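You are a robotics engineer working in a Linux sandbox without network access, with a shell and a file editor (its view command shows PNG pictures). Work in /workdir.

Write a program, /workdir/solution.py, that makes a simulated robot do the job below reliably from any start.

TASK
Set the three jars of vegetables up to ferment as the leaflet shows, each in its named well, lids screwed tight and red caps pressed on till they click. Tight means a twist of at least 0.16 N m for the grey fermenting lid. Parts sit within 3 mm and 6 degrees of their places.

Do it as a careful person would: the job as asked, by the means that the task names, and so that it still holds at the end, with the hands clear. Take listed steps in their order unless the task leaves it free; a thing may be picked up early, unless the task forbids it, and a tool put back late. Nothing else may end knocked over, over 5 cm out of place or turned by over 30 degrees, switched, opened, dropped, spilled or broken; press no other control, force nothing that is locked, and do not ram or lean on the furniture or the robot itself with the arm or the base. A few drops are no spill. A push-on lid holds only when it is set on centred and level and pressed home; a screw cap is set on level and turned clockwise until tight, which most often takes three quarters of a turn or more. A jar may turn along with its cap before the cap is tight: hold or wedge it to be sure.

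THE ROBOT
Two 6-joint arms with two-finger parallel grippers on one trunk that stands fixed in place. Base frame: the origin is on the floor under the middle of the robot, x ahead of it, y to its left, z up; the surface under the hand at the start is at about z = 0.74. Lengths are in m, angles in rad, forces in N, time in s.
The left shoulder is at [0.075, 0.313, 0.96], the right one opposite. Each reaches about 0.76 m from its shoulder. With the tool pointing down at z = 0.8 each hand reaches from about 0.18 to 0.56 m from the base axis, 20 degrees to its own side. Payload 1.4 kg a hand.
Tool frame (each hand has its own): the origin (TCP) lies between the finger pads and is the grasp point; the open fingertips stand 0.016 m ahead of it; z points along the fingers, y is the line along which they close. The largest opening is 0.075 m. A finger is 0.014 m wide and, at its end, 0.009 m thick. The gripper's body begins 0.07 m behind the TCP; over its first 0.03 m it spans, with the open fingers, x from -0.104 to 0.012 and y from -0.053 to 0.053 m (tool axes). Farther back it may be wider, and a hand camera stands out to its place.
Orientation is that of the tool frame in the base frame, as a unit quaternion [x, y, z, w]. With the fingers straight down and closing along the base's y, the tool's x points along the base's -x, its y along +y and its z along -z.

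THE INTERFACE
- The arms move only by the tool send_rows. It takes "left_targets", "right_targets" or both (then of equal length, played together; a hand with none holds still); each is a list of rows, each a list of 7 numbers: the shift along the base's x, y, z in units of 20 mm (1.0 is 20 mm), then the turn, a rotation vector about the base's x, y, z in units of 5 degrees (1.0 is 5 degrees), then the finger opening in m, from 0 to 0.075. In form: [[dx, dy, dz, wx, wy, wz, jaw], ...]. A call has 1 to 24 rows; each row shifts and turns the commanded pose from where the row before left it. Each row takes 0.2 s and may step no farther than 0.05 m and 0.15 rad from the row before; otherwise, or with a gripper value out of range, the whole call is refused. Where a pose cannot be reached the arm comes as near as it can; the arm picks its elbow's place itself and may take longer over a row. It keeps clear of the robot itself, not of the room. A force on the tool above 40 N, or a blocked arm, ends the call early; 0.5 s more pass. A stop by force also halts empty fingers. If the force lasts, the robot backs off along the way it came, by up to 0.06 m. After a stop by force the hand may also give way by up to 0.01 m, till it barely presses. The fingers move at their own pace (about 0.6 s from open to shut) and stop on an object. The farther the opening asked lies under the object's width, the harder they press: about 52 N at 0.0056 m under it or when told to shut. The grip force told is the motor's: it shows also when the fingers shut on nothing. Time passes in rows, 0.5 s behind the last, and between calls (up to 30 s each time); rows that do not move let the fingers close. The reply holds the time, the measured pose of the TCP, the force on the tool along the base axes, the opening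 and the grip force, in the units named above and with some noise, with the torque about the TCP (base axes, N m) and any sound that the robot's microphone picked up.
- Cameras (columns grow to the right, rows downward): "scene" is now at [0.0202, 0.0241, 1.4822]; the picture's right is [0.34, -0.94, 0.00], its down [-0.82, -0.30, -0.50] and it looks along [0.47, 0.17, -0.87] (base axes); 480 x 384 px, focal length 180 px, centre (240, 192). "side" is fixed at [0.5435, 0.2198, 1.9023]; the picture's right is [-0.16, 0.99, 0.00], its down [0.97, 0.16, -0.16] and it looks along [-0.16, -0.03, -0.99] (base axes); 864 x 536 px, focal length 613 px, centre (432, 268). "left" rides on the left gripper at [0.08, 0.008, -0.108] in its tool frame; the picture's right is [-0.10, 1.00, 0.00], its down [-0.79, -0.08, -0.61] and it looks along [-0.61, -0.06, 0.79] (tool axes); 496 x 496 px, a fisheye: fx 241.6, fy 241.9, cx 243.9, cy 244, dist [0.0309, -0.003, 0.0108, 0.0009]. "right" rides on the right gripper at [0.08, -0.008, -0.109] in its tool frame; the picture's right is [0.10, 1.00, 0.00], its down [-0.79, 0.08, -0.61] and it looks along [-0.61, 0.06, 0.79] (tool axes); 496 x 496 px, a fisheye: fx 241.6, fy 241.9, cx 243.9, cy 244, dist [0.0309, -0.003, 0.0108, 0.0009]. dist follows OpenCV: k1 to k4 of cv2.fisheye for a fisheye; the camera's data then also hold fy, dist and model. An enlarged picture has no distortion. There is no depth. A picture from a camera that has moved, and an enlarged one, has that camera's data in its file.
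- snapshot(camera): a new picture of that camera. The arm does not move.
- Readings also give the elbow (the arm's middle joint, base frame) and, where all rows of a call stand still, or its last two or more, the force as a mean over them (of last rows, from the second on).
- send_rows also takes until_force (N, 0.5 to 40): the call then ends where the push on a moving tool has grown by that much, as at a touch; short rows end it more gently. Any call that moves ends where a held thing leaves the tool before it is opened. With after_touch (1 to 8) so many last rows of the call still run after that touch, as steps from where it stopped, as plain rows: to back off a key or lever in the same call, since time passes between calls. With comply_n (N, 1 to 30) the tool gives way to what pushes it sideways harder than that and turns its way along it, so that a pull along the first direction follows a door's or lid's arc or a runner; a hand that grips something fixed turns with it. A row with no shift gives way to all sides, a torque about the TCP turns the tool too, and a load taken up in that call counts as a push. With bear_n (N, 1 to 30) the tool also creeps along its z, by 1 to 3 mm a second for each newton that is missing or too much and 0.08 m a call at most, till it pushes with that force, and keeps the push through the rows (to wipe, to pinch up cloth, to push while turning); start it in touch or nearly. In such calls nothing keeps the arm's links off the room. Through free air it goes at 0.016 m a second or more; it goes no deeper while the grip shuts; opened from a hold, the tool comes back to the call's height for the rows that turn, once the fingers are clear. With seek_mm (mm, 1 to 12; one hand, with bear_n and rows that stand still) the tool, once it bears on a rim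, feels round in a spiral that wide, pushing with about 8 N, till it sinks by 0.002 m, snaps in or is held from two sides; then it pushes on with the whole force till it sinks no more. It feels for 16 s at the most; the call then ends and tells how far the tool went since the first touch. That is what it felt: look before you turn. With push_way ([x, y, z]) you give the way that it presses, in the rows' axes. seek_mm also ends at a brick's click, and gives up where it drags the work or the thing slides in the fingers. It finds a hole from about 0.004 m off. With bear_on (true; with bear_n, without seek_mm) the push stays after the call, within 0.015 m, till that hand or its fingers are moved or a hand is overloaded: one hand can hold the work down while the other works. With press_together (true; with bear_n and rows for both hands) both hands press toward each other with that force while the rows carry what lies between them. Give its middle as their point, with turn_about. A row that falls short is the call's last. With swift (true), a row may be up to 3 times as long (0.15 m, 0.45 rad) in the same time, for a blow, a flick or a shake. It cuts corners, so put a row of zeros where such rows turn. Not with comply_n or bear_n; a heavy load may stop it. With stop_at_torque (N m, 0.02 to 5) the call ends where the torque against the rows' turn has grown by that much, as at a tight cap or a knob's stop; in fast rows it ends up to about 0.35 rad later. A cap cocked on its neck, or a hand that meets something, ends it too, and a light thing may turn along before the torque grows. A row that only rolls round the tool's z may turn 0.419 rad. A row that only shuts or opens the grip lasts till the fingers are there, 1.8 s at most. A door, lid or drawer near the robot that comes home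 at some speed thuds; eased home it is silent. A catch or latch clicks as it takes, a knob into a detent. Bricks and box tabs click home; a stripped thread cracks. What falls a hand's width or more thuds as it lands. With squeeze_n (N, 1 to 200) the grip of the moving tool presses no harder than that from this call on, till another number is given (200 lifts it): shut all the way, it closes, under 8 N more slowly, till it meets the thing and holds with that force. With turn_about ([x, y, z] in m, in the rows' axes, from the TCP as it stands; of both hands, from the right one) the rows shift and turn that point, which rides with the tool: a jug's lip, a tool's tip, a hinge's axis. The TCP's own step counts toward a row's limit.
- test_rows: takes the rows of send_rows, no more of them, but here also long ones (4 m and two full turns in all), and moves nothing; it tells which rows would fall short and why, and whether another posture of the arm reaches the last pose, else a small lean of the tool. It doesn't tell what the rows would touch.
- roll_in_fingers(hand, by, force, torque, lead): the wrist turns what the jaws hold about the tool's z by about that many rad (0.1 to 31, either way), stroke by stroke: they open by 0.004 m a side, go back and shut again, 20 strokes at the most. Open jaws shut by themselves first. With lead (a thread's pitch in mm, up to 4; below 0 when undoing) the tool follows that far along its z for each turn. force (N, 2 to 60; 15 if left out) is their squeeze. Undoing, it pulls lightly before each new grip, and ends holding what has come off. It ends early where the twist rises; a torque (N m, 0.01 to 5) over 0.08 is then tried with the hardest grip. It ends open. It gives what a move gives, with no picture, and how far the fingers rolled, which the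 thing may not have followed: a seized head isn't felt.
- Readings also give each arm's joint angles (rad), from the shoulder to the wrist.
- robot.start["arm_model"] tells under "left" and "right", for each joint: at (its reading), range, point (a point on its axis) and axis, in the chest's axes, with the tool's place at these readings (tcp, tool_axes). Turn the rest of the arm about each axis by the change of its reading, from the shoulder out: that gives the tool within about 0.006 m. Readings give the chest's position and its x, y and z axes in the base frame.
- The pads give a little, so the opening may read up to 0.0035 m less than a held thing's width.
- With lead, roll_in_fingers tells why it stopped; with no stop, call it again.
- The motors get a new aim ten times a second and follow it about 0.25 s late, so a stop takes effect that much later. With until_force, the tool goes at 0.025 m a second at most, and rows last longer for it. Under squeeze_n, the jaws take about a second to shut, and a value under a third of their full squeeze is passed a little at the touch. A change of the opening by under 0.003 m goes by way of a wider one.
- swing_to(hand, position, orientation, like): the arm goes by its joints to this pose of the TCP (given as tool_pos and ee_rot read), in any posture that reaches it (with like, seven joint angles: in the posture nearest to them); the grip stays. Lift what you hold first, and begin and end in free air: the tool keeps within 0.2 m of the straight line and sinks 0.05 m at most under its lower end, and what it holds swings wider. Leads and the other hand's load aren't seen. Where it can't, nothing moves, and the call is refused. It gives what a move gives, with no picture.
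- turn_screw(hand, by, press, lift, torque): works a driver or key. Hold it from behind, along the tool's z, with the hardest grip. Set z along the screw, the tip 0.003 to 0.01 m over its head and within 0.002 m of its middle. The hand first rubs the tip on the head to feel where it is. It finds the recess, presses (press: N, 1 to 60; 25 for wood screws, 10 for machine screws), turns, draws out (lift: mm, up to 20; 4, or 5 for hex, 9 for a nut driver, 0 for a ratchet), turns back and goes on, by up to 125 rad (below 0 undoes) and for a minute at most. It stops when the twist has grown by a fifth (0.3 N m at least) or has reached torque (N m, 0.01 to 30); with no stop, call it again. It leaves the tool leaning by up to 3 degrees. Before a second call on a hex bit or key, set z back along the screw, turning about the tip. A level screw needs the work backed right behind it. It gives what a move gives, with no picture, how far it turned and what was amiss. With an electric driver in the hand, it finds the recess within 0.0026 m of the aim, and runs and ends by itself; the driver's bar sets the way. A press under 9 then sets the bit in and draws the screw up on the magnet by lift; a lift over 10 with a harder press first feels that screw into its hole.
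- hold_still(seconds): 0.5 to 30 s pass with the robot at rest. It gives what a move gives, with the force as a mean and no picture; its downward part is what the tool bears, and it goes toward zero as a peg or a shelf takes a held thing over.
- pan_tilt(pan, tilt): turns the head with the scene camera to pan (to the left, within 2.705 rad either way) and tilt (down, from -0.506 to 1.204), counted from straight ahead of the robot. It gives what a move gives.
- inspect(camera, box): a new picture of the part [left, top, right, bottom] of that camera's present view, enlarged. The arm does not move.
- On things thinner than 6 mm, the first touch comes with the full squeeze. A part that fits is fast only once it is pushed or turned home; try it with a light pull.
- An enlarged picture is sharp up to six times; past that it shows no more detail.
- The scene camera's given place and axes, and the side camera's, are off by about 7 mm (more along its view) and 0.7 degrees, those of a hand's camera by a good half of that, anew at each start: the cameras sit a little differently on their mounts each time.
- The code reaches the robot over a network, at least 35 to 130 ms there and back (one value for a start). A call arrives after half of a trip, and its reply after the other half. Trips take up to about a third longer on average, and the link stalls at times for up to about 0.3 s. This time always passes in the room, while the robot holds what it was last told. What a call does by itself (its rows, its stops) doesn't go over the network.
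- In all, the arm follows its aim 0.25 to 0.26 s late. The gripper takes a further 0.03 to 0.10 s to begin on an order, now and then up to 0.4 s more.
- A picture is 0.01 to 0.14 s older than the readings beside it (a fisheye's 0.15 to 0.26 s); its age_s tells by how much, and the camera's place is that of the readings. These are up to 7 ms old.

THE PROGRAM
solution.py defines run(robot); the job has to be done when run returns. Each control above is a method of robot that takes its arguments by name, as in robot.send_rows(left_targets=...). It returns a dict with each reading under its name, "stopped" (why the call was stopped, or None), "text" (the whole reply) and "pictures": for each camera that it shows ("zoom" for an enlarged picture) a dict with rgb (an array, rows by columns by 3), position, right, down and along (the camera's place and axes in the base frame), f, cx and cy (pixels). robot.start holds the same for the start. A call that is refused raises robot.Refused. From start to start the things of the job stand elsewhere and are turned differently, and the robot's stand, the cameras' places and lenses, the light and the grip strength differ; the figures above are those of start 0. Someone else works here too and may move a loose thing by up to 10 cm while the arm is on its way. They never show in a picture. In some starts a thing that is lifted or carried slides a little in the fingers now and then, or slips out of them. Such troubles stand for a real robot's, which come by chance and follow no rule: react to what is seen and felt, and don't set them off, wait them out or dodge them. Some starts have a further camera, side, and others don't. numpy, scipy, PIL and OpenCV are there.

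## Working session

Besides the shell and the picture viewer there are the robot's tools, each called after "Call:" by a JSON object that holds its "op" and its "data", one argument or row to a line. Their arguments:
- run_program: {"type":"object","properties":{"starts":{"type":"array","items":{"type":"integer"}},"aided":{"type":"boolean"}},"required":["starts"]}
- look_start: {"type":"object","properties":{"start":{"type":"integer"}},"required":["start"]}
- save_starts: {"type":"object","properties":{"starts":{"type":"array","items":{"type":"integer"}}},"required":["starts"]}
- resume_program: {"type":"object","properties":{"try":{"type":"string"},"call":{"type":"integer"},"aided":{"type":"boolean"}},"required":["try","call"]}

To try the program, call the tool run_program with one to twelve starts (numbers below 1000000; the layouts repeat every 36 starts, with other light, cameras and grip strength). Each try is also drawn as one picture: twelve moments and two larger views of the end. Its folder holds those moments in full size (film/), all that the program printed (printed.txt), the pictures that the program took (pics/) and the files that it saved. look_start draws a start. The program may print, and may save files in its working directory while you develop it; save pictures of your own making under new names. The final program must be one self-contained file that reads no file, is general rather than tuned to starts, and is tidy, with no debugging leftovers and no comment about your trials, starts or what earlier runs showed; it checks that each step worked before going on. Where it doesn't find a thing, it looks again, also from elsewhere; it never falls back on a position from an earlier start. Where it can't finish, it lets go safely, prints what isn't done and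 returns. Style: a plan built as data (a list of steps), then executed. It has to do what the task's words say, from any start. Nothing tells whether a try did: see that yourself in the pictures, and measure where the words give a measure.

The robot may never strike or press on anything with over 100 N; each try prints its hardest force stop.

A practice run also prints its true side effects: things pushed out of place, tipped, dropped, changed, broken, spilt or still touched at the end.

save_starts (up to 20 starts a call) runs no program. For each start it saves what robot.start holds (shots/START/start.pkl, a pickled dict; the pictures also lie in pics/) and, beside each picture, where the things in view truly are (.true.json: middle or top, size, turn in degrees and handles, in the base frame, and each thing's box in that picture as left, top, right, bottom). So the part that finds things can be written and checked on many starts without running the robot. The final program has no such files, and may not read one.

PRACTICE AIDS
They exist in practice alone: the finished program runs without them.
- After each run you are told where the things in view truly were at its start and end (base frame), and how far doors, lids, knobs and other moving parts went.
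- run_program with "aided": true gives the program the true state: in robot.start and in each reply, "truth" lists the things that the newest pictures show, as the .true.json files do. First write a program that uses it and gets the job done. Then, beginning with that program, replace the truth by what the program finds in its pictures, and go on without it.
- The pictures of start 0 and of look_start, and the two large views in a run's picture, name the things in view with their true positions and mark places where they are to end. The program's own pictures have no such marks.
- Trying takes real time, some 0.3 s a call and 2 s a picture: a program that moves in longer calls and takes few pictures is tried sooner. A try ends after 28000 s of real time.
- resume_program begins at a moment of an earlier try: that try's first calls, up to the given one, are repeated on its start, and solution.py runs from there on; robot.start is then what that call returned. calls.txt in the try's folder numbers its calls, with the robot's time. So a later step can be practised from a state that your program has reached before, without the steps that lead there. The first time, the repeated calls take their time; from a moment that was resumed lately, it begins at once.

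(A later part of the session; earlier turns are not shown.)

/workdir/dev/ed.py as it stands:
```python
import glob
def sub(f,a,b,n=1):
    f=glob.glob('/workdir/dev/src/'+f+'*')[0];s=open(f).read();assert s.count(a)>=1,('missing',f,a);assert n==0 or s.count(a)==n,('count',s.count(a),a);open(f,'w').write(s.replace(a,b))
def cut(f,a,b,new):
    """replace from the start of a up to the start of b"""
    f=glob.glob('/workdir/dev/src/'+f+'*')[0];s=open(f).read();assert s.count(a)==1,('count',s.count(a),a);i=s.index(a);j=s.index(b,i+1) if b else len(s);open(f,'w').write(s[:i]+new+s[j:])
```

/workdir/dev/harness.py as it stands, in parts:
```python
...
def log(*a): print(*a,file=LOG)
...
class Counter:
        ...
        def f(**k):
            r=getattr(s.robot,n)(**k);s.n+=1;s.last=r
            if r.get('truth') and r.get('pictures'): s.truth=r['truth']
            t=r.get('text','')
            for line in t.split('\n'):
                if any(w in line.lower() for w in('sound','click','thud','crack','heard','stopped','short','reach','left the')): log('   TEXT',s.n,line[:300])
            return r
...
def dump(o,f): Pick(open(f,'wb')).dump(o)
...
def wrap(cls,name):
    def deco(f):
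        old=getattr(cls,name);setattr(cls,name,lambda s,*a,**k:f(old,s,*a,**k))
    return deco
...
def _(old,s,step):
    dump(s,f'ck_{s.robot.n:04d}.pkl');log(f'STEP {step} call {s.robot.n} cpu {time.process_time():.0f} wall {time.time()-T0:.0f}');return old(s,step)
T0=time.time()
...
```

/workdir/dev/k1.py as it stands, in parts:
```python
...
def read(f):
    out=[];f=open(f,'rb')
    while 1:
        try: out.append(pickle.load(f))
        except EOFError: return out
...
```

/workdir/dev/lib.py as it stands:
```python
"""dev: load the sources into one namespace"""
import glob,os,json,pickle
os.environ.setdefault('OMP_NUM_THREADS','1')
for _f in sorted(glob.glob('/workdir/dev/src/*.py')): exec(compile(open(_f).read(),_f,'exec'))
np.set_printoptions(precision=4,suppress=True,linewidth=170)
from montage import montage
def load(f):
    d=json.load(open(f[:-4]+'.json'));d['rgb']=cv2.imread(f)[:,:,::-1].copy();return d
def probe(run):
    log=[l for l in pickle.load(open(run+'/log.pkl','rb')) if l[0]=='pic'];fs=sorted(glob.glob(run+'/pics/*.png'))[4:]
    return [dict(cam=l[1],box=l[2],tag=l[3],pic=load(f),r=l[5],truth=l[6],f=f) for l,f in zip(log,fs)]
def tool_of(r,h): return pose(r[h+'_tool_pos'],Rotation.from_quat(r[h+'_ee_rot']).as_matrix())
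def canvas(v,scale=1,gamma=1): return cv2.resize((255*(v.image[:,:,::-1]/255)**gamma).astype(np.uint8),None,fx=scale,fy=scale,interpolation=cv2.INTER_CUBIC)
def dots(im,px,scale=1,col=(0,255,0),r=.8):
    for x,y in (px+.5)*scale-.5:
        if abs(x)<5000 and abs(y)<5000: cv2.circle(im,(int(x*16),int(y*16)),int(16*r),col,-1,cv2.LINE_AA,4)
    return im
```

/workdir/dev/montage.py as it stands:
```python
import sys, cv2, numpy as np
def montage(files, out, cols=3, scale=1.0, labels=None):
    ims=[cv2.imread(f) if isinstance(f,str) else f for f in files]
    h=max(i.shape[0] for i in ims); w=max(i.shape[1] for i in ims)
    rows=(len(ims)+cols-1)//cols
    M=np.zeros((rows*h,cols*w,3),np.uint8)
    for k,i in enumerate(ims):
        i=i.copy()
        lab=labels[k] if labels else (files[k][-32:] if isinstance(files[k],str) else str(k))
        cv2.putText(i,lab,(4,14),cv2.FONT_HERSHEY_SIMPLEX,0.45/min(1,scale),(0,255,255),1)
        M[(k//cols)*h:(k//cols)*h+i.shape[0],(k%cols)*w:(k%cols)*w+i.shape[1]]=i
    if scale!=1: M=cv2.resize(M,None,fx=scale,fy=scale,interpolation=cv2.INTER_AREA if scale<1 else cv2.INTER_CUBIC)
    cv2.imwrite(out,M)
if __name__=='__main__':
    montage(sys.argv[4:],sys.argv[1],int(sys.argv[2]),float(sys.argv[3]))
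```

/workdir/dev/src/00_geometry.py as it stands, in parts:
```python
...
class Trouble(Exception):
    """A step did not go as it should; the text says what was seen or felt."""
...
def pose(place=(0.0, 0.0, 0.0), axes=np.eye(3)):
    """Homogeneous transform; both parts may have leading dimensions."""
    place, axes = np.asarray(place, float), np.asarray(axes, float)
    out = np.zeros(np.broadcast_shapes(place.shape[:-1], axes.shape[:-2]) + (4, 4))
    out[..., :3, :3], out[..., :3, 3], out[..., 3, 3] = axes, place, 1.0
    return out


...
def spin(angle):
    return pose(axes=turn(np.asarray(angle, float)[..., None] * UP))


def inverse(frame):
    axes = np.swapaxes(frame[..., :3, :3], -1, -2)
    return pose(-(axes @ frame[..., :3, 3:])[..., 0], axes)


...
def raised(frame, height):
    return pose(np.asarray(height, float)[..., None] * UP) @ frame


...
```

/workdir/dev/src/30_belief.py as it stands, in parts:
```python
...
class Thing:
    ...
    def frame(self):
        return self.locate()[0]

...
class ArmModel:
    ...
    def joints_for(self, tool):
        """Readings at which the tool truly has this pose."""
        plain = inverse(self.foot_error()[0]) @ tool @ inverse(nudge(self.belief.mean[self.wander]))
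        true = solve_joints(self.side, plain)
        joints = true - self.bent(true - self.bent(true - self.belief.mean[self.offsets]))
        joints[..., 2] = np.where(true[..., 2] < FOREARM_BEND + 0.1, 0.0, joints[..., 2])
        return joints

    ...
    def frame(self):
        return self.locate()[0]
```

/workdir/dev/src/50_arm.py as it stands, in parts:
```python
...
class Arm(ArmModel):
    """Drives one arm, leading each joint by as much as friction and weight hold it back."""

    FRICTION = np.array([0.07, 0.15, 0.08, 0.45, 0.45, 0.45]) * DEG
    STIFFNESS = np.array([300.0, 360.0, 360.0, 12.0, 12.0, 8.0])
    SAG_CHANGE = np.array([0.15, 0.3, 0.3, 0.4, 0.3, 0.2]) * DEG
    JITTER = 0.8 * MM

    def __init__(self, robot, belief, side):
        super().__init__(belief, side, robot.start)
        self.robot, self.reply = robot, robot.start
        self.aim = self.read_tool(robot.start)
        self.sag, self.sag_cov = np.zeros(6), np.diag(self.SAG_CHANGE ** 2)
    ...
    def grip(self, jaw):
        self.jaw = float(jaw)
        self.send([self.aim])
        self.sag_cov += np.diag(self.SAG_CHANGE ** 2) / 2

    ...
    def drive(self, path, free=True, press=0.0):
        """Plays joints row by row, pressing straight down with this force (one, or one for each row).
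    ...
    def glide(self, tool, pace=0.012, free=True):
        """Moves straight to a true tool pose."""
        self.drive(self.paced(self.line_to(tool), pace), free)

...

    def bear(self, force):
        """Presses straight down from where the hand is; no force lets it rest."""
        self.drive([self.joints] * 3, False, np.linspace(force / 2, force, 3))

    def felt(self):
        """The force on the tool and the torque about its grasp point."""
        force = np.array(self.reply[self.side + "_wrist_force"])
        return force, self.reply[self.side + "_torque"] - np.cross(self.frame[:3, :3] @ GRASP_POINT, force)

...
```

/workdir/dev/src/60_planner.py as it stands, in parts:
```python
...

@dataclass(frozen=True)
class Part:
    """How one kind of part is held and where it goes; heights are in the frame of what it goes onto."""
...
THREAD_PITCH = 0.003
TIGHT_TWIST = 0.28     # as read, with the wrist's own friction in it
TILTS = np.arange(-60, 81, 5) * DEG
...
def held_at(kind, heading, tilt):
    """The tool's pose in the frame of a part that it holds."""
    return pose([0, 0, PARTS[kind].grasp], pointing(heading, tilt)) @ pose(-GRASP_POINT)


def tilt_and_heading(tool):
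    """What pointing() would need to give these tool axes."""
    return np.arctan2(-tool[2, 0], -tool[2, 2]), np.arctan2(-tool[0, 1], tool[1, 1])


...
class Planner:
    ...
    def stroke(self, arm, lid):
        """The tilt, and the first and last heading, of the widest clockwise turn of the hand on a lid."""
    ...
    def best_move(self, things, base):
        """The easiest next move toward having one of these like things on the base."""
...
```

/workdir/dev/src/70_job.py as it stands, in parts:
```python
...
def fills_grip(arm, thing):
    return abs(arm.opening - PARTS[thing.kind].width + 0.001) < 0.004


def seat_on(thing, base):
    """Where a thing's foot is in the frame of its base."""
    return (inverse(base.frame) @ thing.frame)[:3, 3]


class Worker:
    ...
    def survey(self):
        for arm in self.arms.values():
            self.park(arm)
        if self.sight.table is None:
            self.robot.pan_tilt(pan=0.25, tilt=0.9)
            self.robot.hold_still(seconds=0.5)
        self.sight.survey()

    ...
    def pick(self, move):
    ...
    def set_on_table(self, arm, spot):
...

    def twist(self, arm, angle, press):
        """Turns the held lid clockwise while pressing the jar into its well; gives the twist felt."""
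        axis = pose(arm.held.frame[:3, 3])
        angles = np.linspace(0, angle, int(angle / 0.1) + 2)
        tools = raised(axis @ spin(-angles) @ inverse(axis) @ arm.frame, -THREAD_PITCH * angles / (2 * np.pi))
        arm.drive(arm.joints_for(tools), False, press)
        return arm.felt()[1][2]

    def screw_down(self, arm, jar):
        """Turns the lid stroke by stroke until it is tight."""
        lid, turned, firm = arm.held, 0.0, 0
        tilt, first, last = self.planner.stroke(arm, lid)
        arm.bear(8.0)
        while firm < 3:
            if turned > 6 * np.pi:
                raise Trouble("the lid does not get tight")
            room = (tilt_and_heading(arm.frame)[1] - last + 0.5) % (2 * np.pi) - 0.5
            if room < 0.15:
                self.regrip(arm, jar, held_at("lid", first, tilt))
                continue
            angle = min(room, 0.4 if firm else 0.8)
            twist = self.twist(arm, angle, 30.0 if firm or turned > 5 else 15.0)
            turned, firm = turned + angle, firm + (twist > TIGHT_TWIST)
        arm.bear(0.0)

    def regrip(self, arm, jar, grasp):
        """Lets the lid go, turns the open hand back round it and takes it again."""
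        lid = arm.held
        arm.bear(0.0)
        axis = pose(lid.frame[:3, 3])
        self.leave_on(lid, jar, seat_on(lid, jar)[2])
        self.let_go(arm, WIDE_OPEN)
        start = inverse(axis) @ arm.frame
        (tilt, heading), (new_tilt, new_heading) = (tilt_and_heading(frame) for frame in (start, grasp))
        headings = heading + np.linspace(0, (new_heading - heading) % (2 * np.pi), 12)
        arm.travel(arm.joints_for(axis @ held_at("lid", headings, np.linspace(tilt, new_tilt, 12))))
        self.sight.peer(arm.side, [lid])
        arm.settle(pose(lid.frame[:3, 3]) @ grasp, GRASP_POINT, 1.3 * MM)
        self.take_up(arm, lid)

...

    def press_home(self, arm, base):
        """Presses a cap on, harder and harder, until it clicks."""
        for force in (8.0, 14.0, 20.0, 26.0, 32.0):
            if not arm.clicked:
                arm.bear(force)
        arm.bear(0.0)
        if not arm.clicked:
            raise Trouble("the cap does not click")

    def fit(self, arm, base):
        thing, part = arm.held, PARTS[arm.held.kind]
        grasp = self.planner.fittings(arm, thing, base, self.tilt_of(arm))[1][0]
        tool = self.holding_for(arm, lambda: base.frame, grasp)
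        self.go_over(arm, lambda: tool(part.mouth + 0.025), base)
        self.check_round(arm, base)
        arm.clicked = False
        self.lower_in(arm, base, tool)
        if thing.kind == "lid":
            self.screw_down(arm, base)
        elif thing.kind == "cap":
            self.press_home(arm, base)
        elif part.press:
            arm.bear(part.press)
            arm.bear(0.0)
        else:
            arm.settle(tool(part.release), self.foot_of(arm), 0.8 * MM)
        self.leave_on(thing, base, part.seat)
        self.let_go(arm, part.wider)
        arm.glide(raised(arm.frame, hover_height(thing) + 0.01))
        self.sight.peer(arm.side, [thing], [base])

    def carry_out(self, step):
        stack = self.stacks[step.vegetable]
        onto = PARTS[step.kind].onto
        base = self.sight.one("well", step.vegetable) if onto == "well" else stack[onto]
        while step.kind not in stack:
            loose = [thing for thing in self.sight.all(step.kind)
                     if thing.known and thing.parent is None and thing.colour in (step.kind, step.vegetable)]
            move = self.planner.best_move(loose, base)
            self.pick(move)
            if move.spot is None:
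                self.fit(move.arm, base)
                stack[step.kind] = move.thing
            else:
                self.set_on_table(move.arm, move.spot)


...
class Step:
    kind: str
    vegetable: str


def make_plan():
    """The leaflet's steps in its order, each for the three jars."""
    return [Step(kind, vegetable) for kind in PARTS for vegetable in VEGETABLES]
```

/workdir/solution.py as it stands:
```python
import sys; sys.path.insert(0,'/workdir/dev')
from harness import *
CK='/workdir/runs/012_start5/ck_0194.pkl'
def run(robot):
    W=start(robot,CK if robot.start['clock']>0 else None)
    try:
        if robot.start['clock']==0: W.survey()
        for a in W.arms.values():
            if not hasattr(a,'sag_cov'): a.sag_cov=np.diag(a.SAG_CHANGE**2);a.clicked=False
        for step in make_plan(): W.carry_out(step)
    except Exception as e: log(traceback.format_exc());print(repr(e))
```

```bash
cd /workdir; cat runs/015_start5/log.txt | cut -c1-180 | sed -n '76,112p' | grep -v '^    \|File'; cd dev; python3 - <<'E'
from lib import *
ims=[cv2.imread(f'../runs/015_start5/ov/{n:04d}.jpg') for n in (205,206,208,252,254,239)]
cv2.imwrite('m.png',np.vstack([np.hstack(ims[:3]),np.hstack(ims[3:])]))
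E
```

```text
  drv 262 l n3 at[356.5 190.0 865.8] miss[-0.4 -0.7 -1.1] F[-0.3 0.4 7.8] Tz -0.00 w 58.4 p8  foot 845.4 true [] jar 358 192 803 24 0
  drv 263 l n10 at[356.0 189.9 864.3] miss[-1.4 -0.9 -0.9] F[-2.4 0.9 15.6] Tz 0.04 w 58.4 p15  foot 844.0 true [] jar 358 192 802 23 0
  drv 264 l n10 at[356.7 190.4 864.0] miss[-0.4 0.7 0.2] F[-1.8 1.7 14.6] Tz 0.05 w 58.4 p15  foot 843.7 true [] jar 358 192 802 23 0
  drv 265 l n3 at[358.1 191.0 865.1] miss[1.4 0.6 1.1] F[-0.8 0.2 4.4] Tz -0.01 w 58.4 p0  foot 844.7 true [] jar 359 192 803 23 0
  grip 266 (0.075,) -> 75.1 f 0.1 moved[-0.4 -0.6 -0.0]
  drv 268 l n38 at[357.0 187.6 864.1] miss[0.1 0.2 -0.2] F[-0.5 0.0 -0.2] Tz -0.00 w 75.1  
  look 269 lid:0.77[0.1 -0.0 0.2] 
  grip 270 (0.0,) -> 58.2 f 54.0 moved[-1.2 0.5 0.3]
  drv 271 l n10 at[353.5 187.9 862.6] miss[-0.8 -1.1 -1.2] F[1.1 -0.6 12.2] Tz 0.05 w 58.2 p15  foot 843.4 true [] jar 359 192 802 23 0
  drv 272 l n10 at[352.9 189.8 861.9] miss[0.0 -0.6 -0.4] F[-1.6 2.0 10.7] Tz 0.08 w 58.2 p15  foot 842.7 true [] jar 359 192 803 23 0
  drv 273 l n10 at[354.6 191.9 861.4] miss[0.3 -0.1 -0.1] F[-1.1 0.8 12.7] Tz 0.09 w 58.2 p15  foot 842.2 true [] jar 359 192 803 22 0
  drv 274 l n10 at[357.3 192.1 861.1] miss[0.4 -0.4 0.1] F[-0.6 2.2 13.4] Tz 0.07 w 58.2 p15  foot 841.9 true [] jar 359 192 803 21 0
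  drv 275 l n5 at[358.6 192.1 860.8] miss[0.3 0.3 -0.1] F[0.8 0.4 16.2] Tz 0.05 w 58.2 p15  foot 841.6 true [] jar 359 192 802 21 0
  drv 276 l n3 at[359.4 191.8 862.0] miss[0.8 -0.3 1.1] F[-2.4 0.7 -1.0] Tz -0.02 w 58.2 p0  foot 842.7 true [] jar 359 192 803 21 0
  grip 277 (0.075,) -> 75.1 f 0.1 moved[0.5 0.4 0.2]
  drv 279 l n40 at[358.0 185.9 863.4] miss[0.7 -0.7 1.0] F[-0.7 -0.2 -0.4] Tz -0.02 w 75.1  
  look 280 lid:0.78[-0.1 -0.4 0.2] 
  drv 281 l n1 at[358.2 187.8 863.1] miss[0.9 0.5 0.6] F[1.8 -1.3 -0.3] Tz -0.04 w 75.1  
  grip 282 (0.0,) -> 58.0 f 53.8 moved[-0.4 -0.0 -0.2]
  drv 283 l n10 at[353.2 189.6 859.3] miss[-3.0 1.1 -3.3] F[-0.1 0.4 23.3] Tz 0.09 w 58.0 p30  foot 839.2 true [] jar 359 192 802 21 0
  drv 284 l n10 at[350.1 190.1 857.2] miss[-2.4 -0.9 -1.8] F[0.0 1.4 25.6] Tz 0.37 w 58.0 p30  foot 837.1 true [] jar 359 191 802 6 0
  drv 285 l n6 at[350.3 190.1 855.8] miss[0.1 -0.7 -1.3] F[1.9 1.5 24.5] Tz 0.44 w 58.0 p30  foot 835.7 true [] jar 360 190 802 -14 0
  drv 286 l n6 at[351.6 190.7 854.6] miss[0.9 -0.1 -1.0] F[0.0 1.2 26.5] Tz 0.65 w 58.0 p30  foot 834.5 true [] jar 361 190 802 -33 0
  drv 287 l n3 at[356.5 189.2 860.3] miss[5.0 -1.5 5.7] F[-2.8 2.2 12.2] Tz -0.02 w 58.0 p0  foot 840.2 true [] jar 361 190 803 -33 0
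  grip 288 (0.0744,) -> 74.2 f 0.0 moved[-4.2 1.1 -4.0]
  drv 289 l n9 at[352.4 190.4 909.0] miss[0.0 0.1 -0.1] F[-1.3 0.0 -1.5] Tz -0.02 w 74.2  
  look 290 lid:0.79[0.6 -0.5 -0.6]  jar-true[-2.3 -1.2 1.6] lean 0.2/0
STEP Step(kind='lid', vegetable='carrot') call 290 cpu 18 wall 480
PICK lid left at[477.4 189.2 753.7] cost 0.13 tilt 15 spot None
  drv 291 l n19 at[475.6 190.0 803.4] miss[-0.6 -1.2 1.3] F[0.4 -0.4 1.4] Tz -0.01 w 74.2  
  look 292 lid:0.88 lid:MISS wel:0.87 sta:0.93 wei:0.49[-0.9 1.2 2.7] wel:0.78 air:0.62 
  look 293 lid:MISS 
Traceback (most recent call last):
```

View /workdir/dev/m.png

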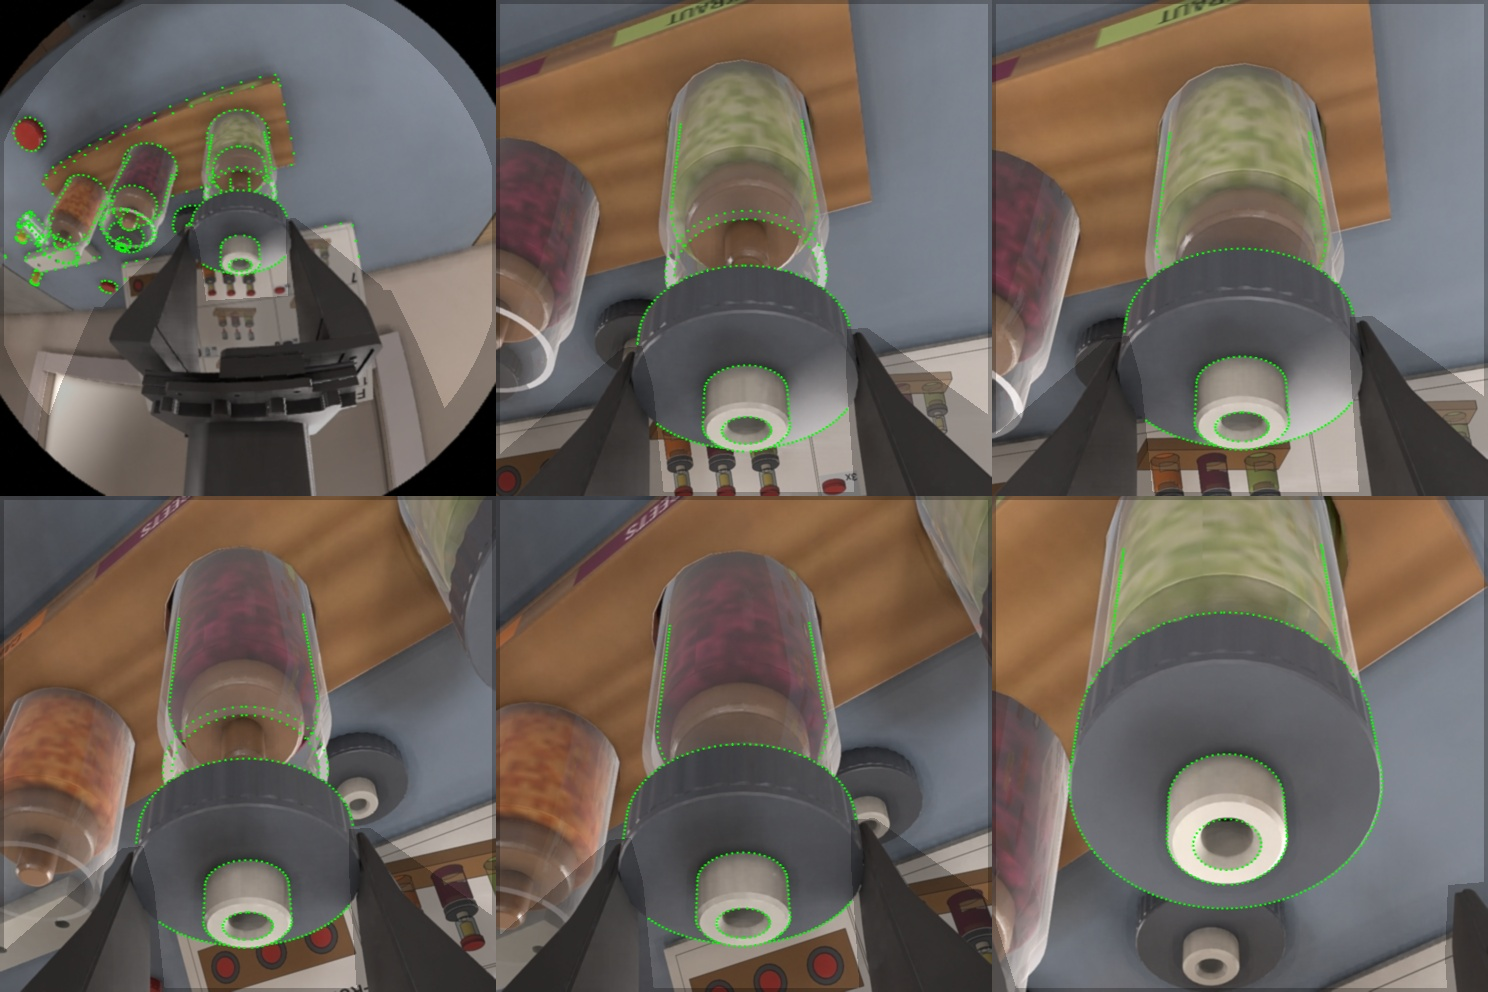

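```bash
cd /workdir/dev; python3 - <<'E'
from ed import *
sub('50','STIFFNESS = np.array([300.0, 360.0, 360.0, 12.0, 12.0, 8.0])','STIFFNESS = np.array([300.0, 290.0, 290.0, 12.0, 12.0, 8.0])')
cut('50','    def bear(self','    def felt(','''    def bear(self, force, joints):
        """Presses straight down from these joints, at which the hand just touches."""
        self.drive([joints] * 3, False, np.linspace(force / 2, force, 3))

    def rest(self):
        """Takes the strain off a hand whose load touches something."""
        for _ in range(3):
            self.drive([self.joints], False)
            if norm(self.felt()[0]) < 6:
                break

''')
cut('70','    def twist(','    def regrip(','''    def screw_down(self, arm, jar):
        """Turns the lid stroke by stroke until it is tight, pressing the jar into its well so that it stays."""
        tilt, first, last = self.planner.stroke(arm, arm.held)
        turned, twists = 0.0, []
        while True:
            arm.rest()
            start, axis = arm.frame, pose(arm.held.frame[:3, 3])
            room = (tilt_and_heading(start)[1] - last + 0.5) % (2 * np.pi) - 0.5
            angle = 0.0
            while room - angle > 0.1 and not is_tight(twists):
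                late = turned > 5 or max(twists, default=0) > TIGHT_TWIST / 2
                angles = np.linspace(angle, min(room, angle + (0.45 if late else 0.9)), 6 if late else 10)
                tools = raised(axis @ spin(-angles) @ inverse(axis) @ start, -THREAD_PITCH * angles / (2 * np.pi))
                arm.drive(arm.joints_for(tools), False, 30.0 if late else 14.0)
                twists.append(arm.felt()[1][2])
                turned, angle = turned + angles[-1] - angle, angles[-1]
            if angle:
                arm.bear(0.0, arm.joints_for(tools[-1]))
            if is_tight(twists):
                return
            if turned > 6 * np.pi:
                raise Trouble("the lid does not get tight")
            self.regrip(arm, jar, held_at("lid", first, tilt))

''')
sub('70','''        lid = arm.held
        arm.bear(0.0)
''','''        lid = arm.held
''')
sub('70','def seat_on(','''def is_tight(twists):
    return sum(twist > TIGHT_TWIST for twist in twists) >= 2 or max(twists, default=0) > 1.6 * TIGHT_TWIST


def seat_on(''')
sub('60','TIGHT_TWIST = 0.28','TIGHT_TWIST = 0.3 ')
cut('70','    def press_home(','    def fit(','''    def press_home(self, arm, base):
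        """Presses a cap on, harder and harder, until it clicks."""
        for force in (8.0, 14.0, 20.0, 26.0, 32.0):
            if not arm.clicked:
                arm.bear(force, arm.joints)
        arm.rest()
        if not arm.clicked:
            raise Trouble("the cap does not click")

''')
sub('70','''            arm.bear(part.press)
            arm.bear(0.0)
''','''            for force in (part.press / 2, part.press):
                arm.bear(force, arm.joints)
            arm.rest()
''')
sub('70','''            self.screw_down(arm, base)
''','''            arm.bear(part.press, arm.joints)
            self.screw_down(arm, base)
''')
cut('70','    def carry_out(','@dataclass(frozen=True)\nclass Step','''    # ---- going through the plan

    def advance(self, step):
        """Makes the next move toward a step: to its end, or to a spot of the table on the way."""
        stack, onto = self.stacks[step.vegetable], PARTS[step.kind].onto
        base = self.sight.one("well", step.vegetable) if onto == "well" else stack[onto]
        arm = next((arm for arm in self.arms.values() if arm.held), None)
        if arm is None:
            loose = [thing for thing in self.sight.all(step.kind)
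                     if thing.known and thing.parent is None and thing.colour in (step.kind, step.vegetable)]
            if not loose:
                raise Trouble(f"no {step.kind} is to be seen")
            move = self.planner.best_move(loose, base)
            if not np.isfinite(move.cost):
                raise Trouble(f"no {step.kind} is within reach")
            arm = move.arm
            self.pick(move)
            if move.spot is not None:
                return self.set_on_table(arm, move.spot)
        thing = arm.held
        self.fit(arm, base)
        stack[step.kind] = thing

    def recover(self):
        """Takes the hands out of the work and looks everything over."""
        for arm in self.arms.values():
            if arm.held:
                arm.grip(0.0)
                if not fills_grip(arm, arm.held):
                    arm.held.known, arm.held.parent, arm.held = False, None, None
            if not arm.held and arm.opening < 0.02:
                arm.grip(0.02)
            if not arm.parked:
                arm.glide(raised(arm.frame, 0.03))
        self.survey()

    def carry_out(self, step):
        for _ in range(8):
            try:
                self.advance(step)
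            except Moved as news:
                print(f"{step}: {news}")
            except Trouble as trouble:
                print(f"{step}: {trouble}")
                self.recover()
            if step.kind in self.stacks[step.vegetable]:
                return
        raise Trouble("it failed again and again")


''')
sub('70','''    vegetable: str

''','''    vegetable: str

    def __str__(self):
        return f"{self.kind} for the {self.vegetable}"

''')
s=open('harness.py').read()
s=s.replace("""    dump(s,f'ck_{s.robot.n:04d}.pkl');log(f'STEP {step} call {s.robot.n} cpu {time.process_time():.0f} wall {time.time()-T0:.0f}');return old(s,step)""",
"""    if step.kind in s.stacks[step.vegetable]: return
    return old(s,step)
@wrap(Worker,'advance')
def _(old,s,step):
    dump(s,f'ck_{s.robot.n:04d}.pkl');log(f'STEP {step} call {s.robot.n} cpu {time.process_time():.0f} wall {time.time()-T0:.0f}')
    try: return old(s,step)
    except Trouble as e:
        log('TROUBLE',repr(e),'at',[f.name for f in traceback.extract_tb(e.__traceback__) if '/src/' in f.filename])
        if STOP and not isinstance(e,Moved): raise KeyboardInterrupt
        raise
STOP=[]""")
open('harness.py','w').write(s)
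E
cat > x1.py <<'E'
import sys; sys.path.insert(0,'/workdir/dev')
from harness import *
CK='/workdir/runs/015_start5/ck_0290.pkl'
STOP.append(1)
def run(robot):
    W=start(robot,CK if robot.start['clock']>0 else None)
    try:
        if robot.start['clock']==0: W.survey()
        for step in make_plan(): W.carry_out(step)
    except BaseException as e: log(traceback.format_exc()[-600:]);print(repr(e))
E
cp x1.py ../solution.py
```

```text
(no output)
```

Call:
{"op": "resume_program", "data": {
  "try": "015_start5",
  "call": 290,
  "aided": true
}}

```text
start 5: the program ran to its end; ended at 1001 s after 284 calls; force stops 0; side effects: none; picture: runs/016_start5/film.png
truly, at the start (base frame, m): fermenting jar stand middle [0.359, 0.192, 0.754], turned -89.0 degrees; kraut jar middle [0.3, 0.587, 0.792], turned 154.0 degrees; stoneware weight middle [0.293, 0.463, 0.755], turned 65.0 degrees; clear airlock middle [0.395, -0.081, 0.757], turned -98.0 degrees; yellow airlock float middle [0.388, -0.121, 0.755], turned 95.0 degrees; beet jar middle [0.53, 0.641, 0.792], turned 72.0 degrees; stoneware weight middle [0.371, 0.685, 0.755], turned -158.0 degrees; clear airlock middle [0.407, -0.272, 0.774], turned 39.0 degrees; yellow airlock float middle [0.248, -0.121, 0.755], turned 175.0 degrees; carrot jar middle [0.412, 0.533, 0.792], turned 104.0 degrees; stoneware weight middle [0.292, 0.388, 0.755], turned -153.0 degrees; clear airlock middle [0.311, -0.171, 0.774], turned -158.0 degrees; yellow airlock float middle [0.517, -0.267, 0.755], turned 55.0 degrees; grey fermenting lid middle [0.413, 0.41, 0.754], turned -54.0 degrees; red airlock cap middle [0.262, 0.056, 0.746], turned -11.0 degrees; grey fermenting lid middle [0.479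, 0.192, 0.754], turned 34.0 degrees
truly, at the end (base frame, m): fermenting jar stand middle [0.359, 0.192, 0.754], turned -89.0 degrees; kraut jar middle [0.356, 0.29, 0.802], turned 35.0 degrees; stoneware weight middle [0.361, 0.191, 0.837], turned -48.0 degrees; clear airlock middle [0.36, 0.094, 0.889], turned -82.0 degrees; yellow airlock float middle [0.36, 0.188, 0.895], turned 131.0 degrees; beet jar middle [0.361, 0.19, 0.802], turned -34.0 degrees; stoneware weight middle [0.36, 0.094, 0.837], turned 75.0 degrees; clear airlock middle [0.361, 0.19, 0.889], turned 94.0 degrees; yellow airlock float middle [0.356, 0.29, 0.895], turned -120.0 degrees; carrot jar middle [0.36, 0.093, 0.802], turned 1.0 degrees; stoneware weight middle [0.357, 0.291, 0.837], turned 125.0 degrees; clear airlock middle [0.356, 0.29, 0.889], turned -105.0 degrees; yellow airlock float middle [0.362, 0.094, 0.895], turned 104.0 degrees; grey fermenting lid middle [0.356, 0.29, 0.856], turned -132.0 degrees; red airlock cap middle [0.262, 0.056, 0.746], turned -11.0 degrees; grey fermenting lid middle [0.36, 0.093, 0.856], turned -98.0 degrees
lid for the carrot: the lid is not where it was
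KeyboardInterrupt()
```

```bash
cd /workdir; grep -n 'STEP\|PICK\|TROUBLE\|TEXT' runs/016_start5/log.txt | cut -c1-200; awk '/STEP airlock/{n++} n==1||n==2' runs/016_start5/log.txt | cut -c1-190 | head -60
```

```text
1:STEP lid for the carrot call 290 cpu 1 wall 240
2:PICK lid left at[477.4 189.2 753.7] cost 0.13 tilt 15 spot None
6:TROUBLE Moved('the lid is not where it was') at ['advance', 'pick', 'check_round']
7:STEP lid for the carrot call 293 cpu 4 wall 253
8:PICK lid left at[453.6 139.3 753.8] cost 0.69 tilt 5 spot None
59:STEP airlock for the kraut call 346 cpu 12 wall 408
60:PICK airlock left at[306.6 -172.8 774.2] cost 0.11 tilt 15 spot None
86:STEP airlock for the beet call 372 cpu 18 wall 469
87:PICK airlock right at[402.1 -273.9 774.0] cost 1.45 tilt 35 spot None
138:STEP airlock for the carrot call 425 cpu 32 wall 599
139:PICK airlock right at[392.1 -83.3 756.8] cost 3.38 tilt 35 spot [ 0.243  -0.2074  0.74  ]
158:STEP airlock for the carrot call 446 cpu 42 wall 659
159:PICK airlock right at[242.5 -207.1 774.1] cost 0.13 tilt 20 spot None
190:STEP float for the kraut call 478 cpu 50 wall 728
191:PICK float left at[244.7 -121.2 755.1] cost 0.13 tilt 10 spot None
216:STEP float for the beet call 505 cpu 60 wall 799
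217:PICK float left at[384.4 -122.9 754.7] cost 0.14 tilt 15 spot None
242:STEP float for the carrot call 531 cpu 68 wall 903
243:PICK float right at[513.0 -269.9 755.1] cost 0.20 tilt 20 spot None
285:TROUBLE Trouble('the right arm does not reach') at ['advance', 'fit', 'glide', 'line_to']
STEP airlock for the kraut call 346 cpu 12 wall 408
PICK airlock left at[306.6 -172.8 774.2] cost 0.11 tilt 15 spot None
  drv 347 l n23 at[306.9 -172.8 847.9] miss[1.5 -2.5 3.2] F[-2.8 4.2 -1.0] Tz -0.06 w 53.4  
  look 348 flo:0.96 flo:0.99 cap:0.96 cap:0.99 air:0.79 air:0.66 air:0.72 
  look 349 air:0.90[0.1 0.1 0.5]  air-true[-4.4 -1.8 0.2] lean 0.0/0
  drv 350 l n1 at[308.5 -177.1 853.8] miss[3.2 -6.6 8.9] F[1.8 -1.6 0.4] Tz 0.02 w 53.4  
  drv 351 l n3 at[309.8 -178.0 855.2] miss[4.4 -7.5 10.2] F[0.2 0.3 0.4] Tz 0.03 w 53.4  
  drv 352 l n4 at[306.7 -174.9 852.7] miss[1.3 -4.5 7.7] F[1.4 -1.7 0.5] Tz -0.00 w 53.4  
  drv 353 l n11 at[307.7 -174.6 813.6] miss[2.5 -4.3 6.6] F[2.2 -4.5 0.8] Tz 0.04 w 53.4  
  look 354 air:0.89[0.2 0.3 0.8]  air-true[-4.3 -1.7 0.3] lean 0.0/0
  drv 355 l n2 at[305.2 -170.9 806.0] miss[-0.2 -0.7 1.0] F[1.7 -2.8 0.5] Tz -0.01 w 53.4  
  grip 356 (0.0,) -> 32.4 f 54.1 moved[-0.3 0.8 -0.9]
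  drv 357 l n5 at[306.3 -170.9 831.8] miss[1.3 -0.7 1.5] F[-1.5 2.3 -1.1] Tz 0.07 w 32.4  
  drv 359 l n30 at[350.2 286.3 959.3] miss[-2.5 -2.6 -1.9] F[1.9 -0.1 1.1] Tz 0.02 w 32.4  
  look 360 lid:0.88 lid:0.83 wel:0.80 lid:0.86 wel:0.81 sta:0.77 wel:0.77 cap:0.97 air:0.80 
  look 361 lid:0.95[-0.0 0.1 0.0] air:0.96[1.0 -0.1 -0.3]  lid-true[-0.3 -1.4 0.0] lean 0.2/0 air*-true[-0.7 -1.6 0.1] lean 0.5/0
  drv 362 l n5 at[351.1 287.4 938.3] miss[-0.2 -1.9 0.2] F[-0.7 -1.0 1.8] Tz 0.03 w 32.4  
  look 363 lid:0.86[0.2 0.2 -0.1] air:0.96[0.3 -0.0 -0.2]  lid-true[-0.3 -1.4 0.0] lean 0.2/0 air*-true[-1.3 -1.4 0.4] lean 0.3/0
  drv 364 l n1 at[350.2 288.6 937.5] miss[-0.7 -0.6 -0.8] F[1.4 -0.3 0.2] Tz -0.05 w 32.4  
  drv 365 l n3 at[352.2 288.9 927.9] miss[-1.0 -0.1 -0.4] F[-1.9 -0.1 0.6] Tz 0.02 w 32.4 p0  foot 863.6 true 357 290 897 -105 2
  drv 366 l n8 at[351.3 289.2 919.7] miss[-0.0 -0.2 0.4] F[1.7 0.7 3.4] Tz -0.00 w 32.4 p0  foot 855.5 true 357 290 889 -105 1
  drv 367 l n3 at[351.0 289.4 918.7] miss[-0.3 0.2 -1.0] F[-2.6 -0.2 9.4] Tz -0.05 w 32.4 p8  foot 854.5 true 357 290 889 -105 1
  drv 368 l n3 at[350.6 289.1 917.9] miss[-0.4 -0.3 -0.8] F[-1.8 0.6 17.7] Tz -0.01 w 32.4 p15  foot 853.7 true 357 290 889 -105 1
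  drv 369 l n1 at[351.4 288.8 919.2] miss[0.8 -0.3 1.3] F[-0.6 -0.1 4.3] Tz -0.01 w 32.4 p0  foot 855.0 true 357 290 889 -105 1
  grip 370 (0.048799999999999996,) -> 48.7 f 0.0 moved[-1.5 -0.0 -1.0]
  drv 371 l n9 at[350.5 288.8 967.6] miss[0.5 -0.1 -0.5] F[0.3 -0.2 -1.8] Tz -0.03 w 48.7  
  look 372 lid:0.80[-0.1 -0.4 0.0] air:0.95[-0.5 0.2 3.4]  lid-true[-0.3 -1.4 0.1] lean 0.2/0 air-true[-0.4 -1.3 -0.1] lean 0.3/0
STEP airlock for the beet call 372 cpu 18 wall 469
PICK airlock right at[402.1 -273.9 774.0] cost 1.45 tilt 35 spot None
  drv 373 l n19 at[100.8 618.1 1016.9] miss[-2.0 -2.0 -0.1] F[-0.2 0.8 -0.5] Tz -0.00 w 48.7  
  drv 375 r n27 at[395.2 -270.0 942.7] miss[-0.6 4.3 -0.3] F[1.6 0.1 0.7] Tz -0.04 w 75.0  
  look 377 flo:0.99 flo:0.87 cap:0.93 air:0.80 air:0.63 
  drv 378 r n10 at[395.4 -273.7 842.3] miss[-1.4 -0.1 -0.6] F[0.1 0.2 1.3] Tz 0.02 w 75.0  
  grip 379 (0.0538,) -> 53.8 f 0.0 moved[-0.5 -0.6 -0.8]
  look 380 cap:1.00 flo:0.99 flo:MISS cap:0.81 air:0.88 air:0.75 
  look 381 air:0.94[0.0 0.0 0.2]  air-true[-4.0 -1.1 -0.1] lean 0.0/0
  drv 382 r n9 at[396.1 -274.1 805.2] miss[-0.6 -0.6 0.2] F[-0.1 -0.9 1.6] Tz -0.00 w 53.8  
  look 383 air:0.83[-0.1 -0.0 0.0]  air-true[-3.9 -1.1 -0.0] lean 0.0/0
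  drv 384 r n1 at[395.5 -274.4 803.0] miss[-1.2 -0.9 0.0] F[-1.8 0.4 0.8] Tz 0.01 w 53.8  
  drv 385 r n1 at[396.0 -273.9 802.5] miss[-0.7 -0.4 -0.5] F[-2.0 0.6 1.4] Tz 0.03 w 53.8  
  grip 386 (0.0,) -> 32.5 f 54.3 moved[2.6 0.5 1.7]
  drv 387 r n6 at[399.2 -274.1 828.0] miss[0.5 -0.6 -1.2] F[0.2 0.8 -1.5] Tz -0.00 w 32.5  
  drv 389 r n38 at[327.4 133.4 1061.4] miss[0.1 -0.8 1.7] F[-1.6 -5.0 -2.2] Tz -0.01 w 32.5  
  look 390 lid:0.88[-1.5 -1.0 2.8] lid:0.78 lid:0.61 wel:0.86 sta:0.58 air:0.78 air:0.79 
  drv 391 r n7 at[358.8 182.1 959.1] miss[0.7 -2.1 0.8] F[-1.0 -2.6 -0.9] Tz 0.03 w 32.5  
  look 392 lid:0.81 lid:0.85 lid:0.55 wel:0.76 sta:0.67 wel:0.78 air:0.81 air:0.68 
  look 393 lid:0.89[0.0 0.2 -0.6] air:0.81[-0.0 0.8 0.0]  air*-true[-0.8 -2.6 1.2] lean 0.5/1
  drv 394 r n7 at[358.6 184.1 934.2] miss[0.3 -0.4 -2.8] F[2.8 5.5 1.6] Tz -0.02 w 32.5  
  look 395 lid:0.83[0.5 1.7 2.1] air:0.79[0.0 0.5 -0.1]  air*-true[-1.8 -3.8 1.0] lean 0.5/1
  drv 396 r n2 at[358.6 188.3 939.9] miss[0.8 3.6 2.9] F[0.8 -0.6 -1.1] Tz 0.01 w 32.5  
  drv 397 r n2 at[357.0 183.8 935.5] miss[-0.7 -0.8 -1.6] F[3.1 3.7 1.5] Tz 0.00 w 32.5  
  drv 398 r n1 at[356.9 184.2 935.3] miss[-0.8 -0.4 -1.7] F[2.1 2.7 -0.1] Tz -0.02 w 32.5  
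  drv 399 r n3 at[360.0 188.3 932.2] miss[1.8 2.8 5.2] F[-2.5 -3.1 -1.1] Tz -0.00 w 32.5 p0  foot 869.7 true 364 196 905 93 1
  drv 400 r n3 at[359.6 187.1 938.2] miss[1.5 2.4 1.2] F[2.6 5.0 0.9] Tz 0.02 w 32.5  
  look 401 lid:0.89[0.8 -1.7 -1.1] air:0.80[-0.0 0.2 -0.0]  air*-true[-0.4 -2.7 1.7] lean 0.4/1
  drv 402 r n2 at[357.3 183.8 936.1] miss[-0.7 -1.1 -1.1] F[2.9 4.5 1.6] Tz -0.02 w 32.5  
  drv 403 r n1 at[357.7 184.5 936.7] miss[-0.3 -0.3 -0.3] F[-1.8 -1.9 -1.1] Tz 0.01 w 32.5  
  drv 404 r n3 at[358.8 186.4 931.8] miss[0.3 0.7 4.7] F[-3.4 -6.5 -0.4] Tz -0.03 w 32.5 p0  foot 869.2 true 363 193 903 93 1
  drv 405 r n4 at[358.0 184.1 937.3] miss[-0.1 -0.4 0.2] F[2.9 5.2 0.6] Tz -0.03 w 32.5  
  look 406 lid:0.90[0.4 -0.0 0.5] air:0.80[0.0 0.2 -0.0]  air*-true[-1.0 -2.6 1.2] lean 0.2/1
```

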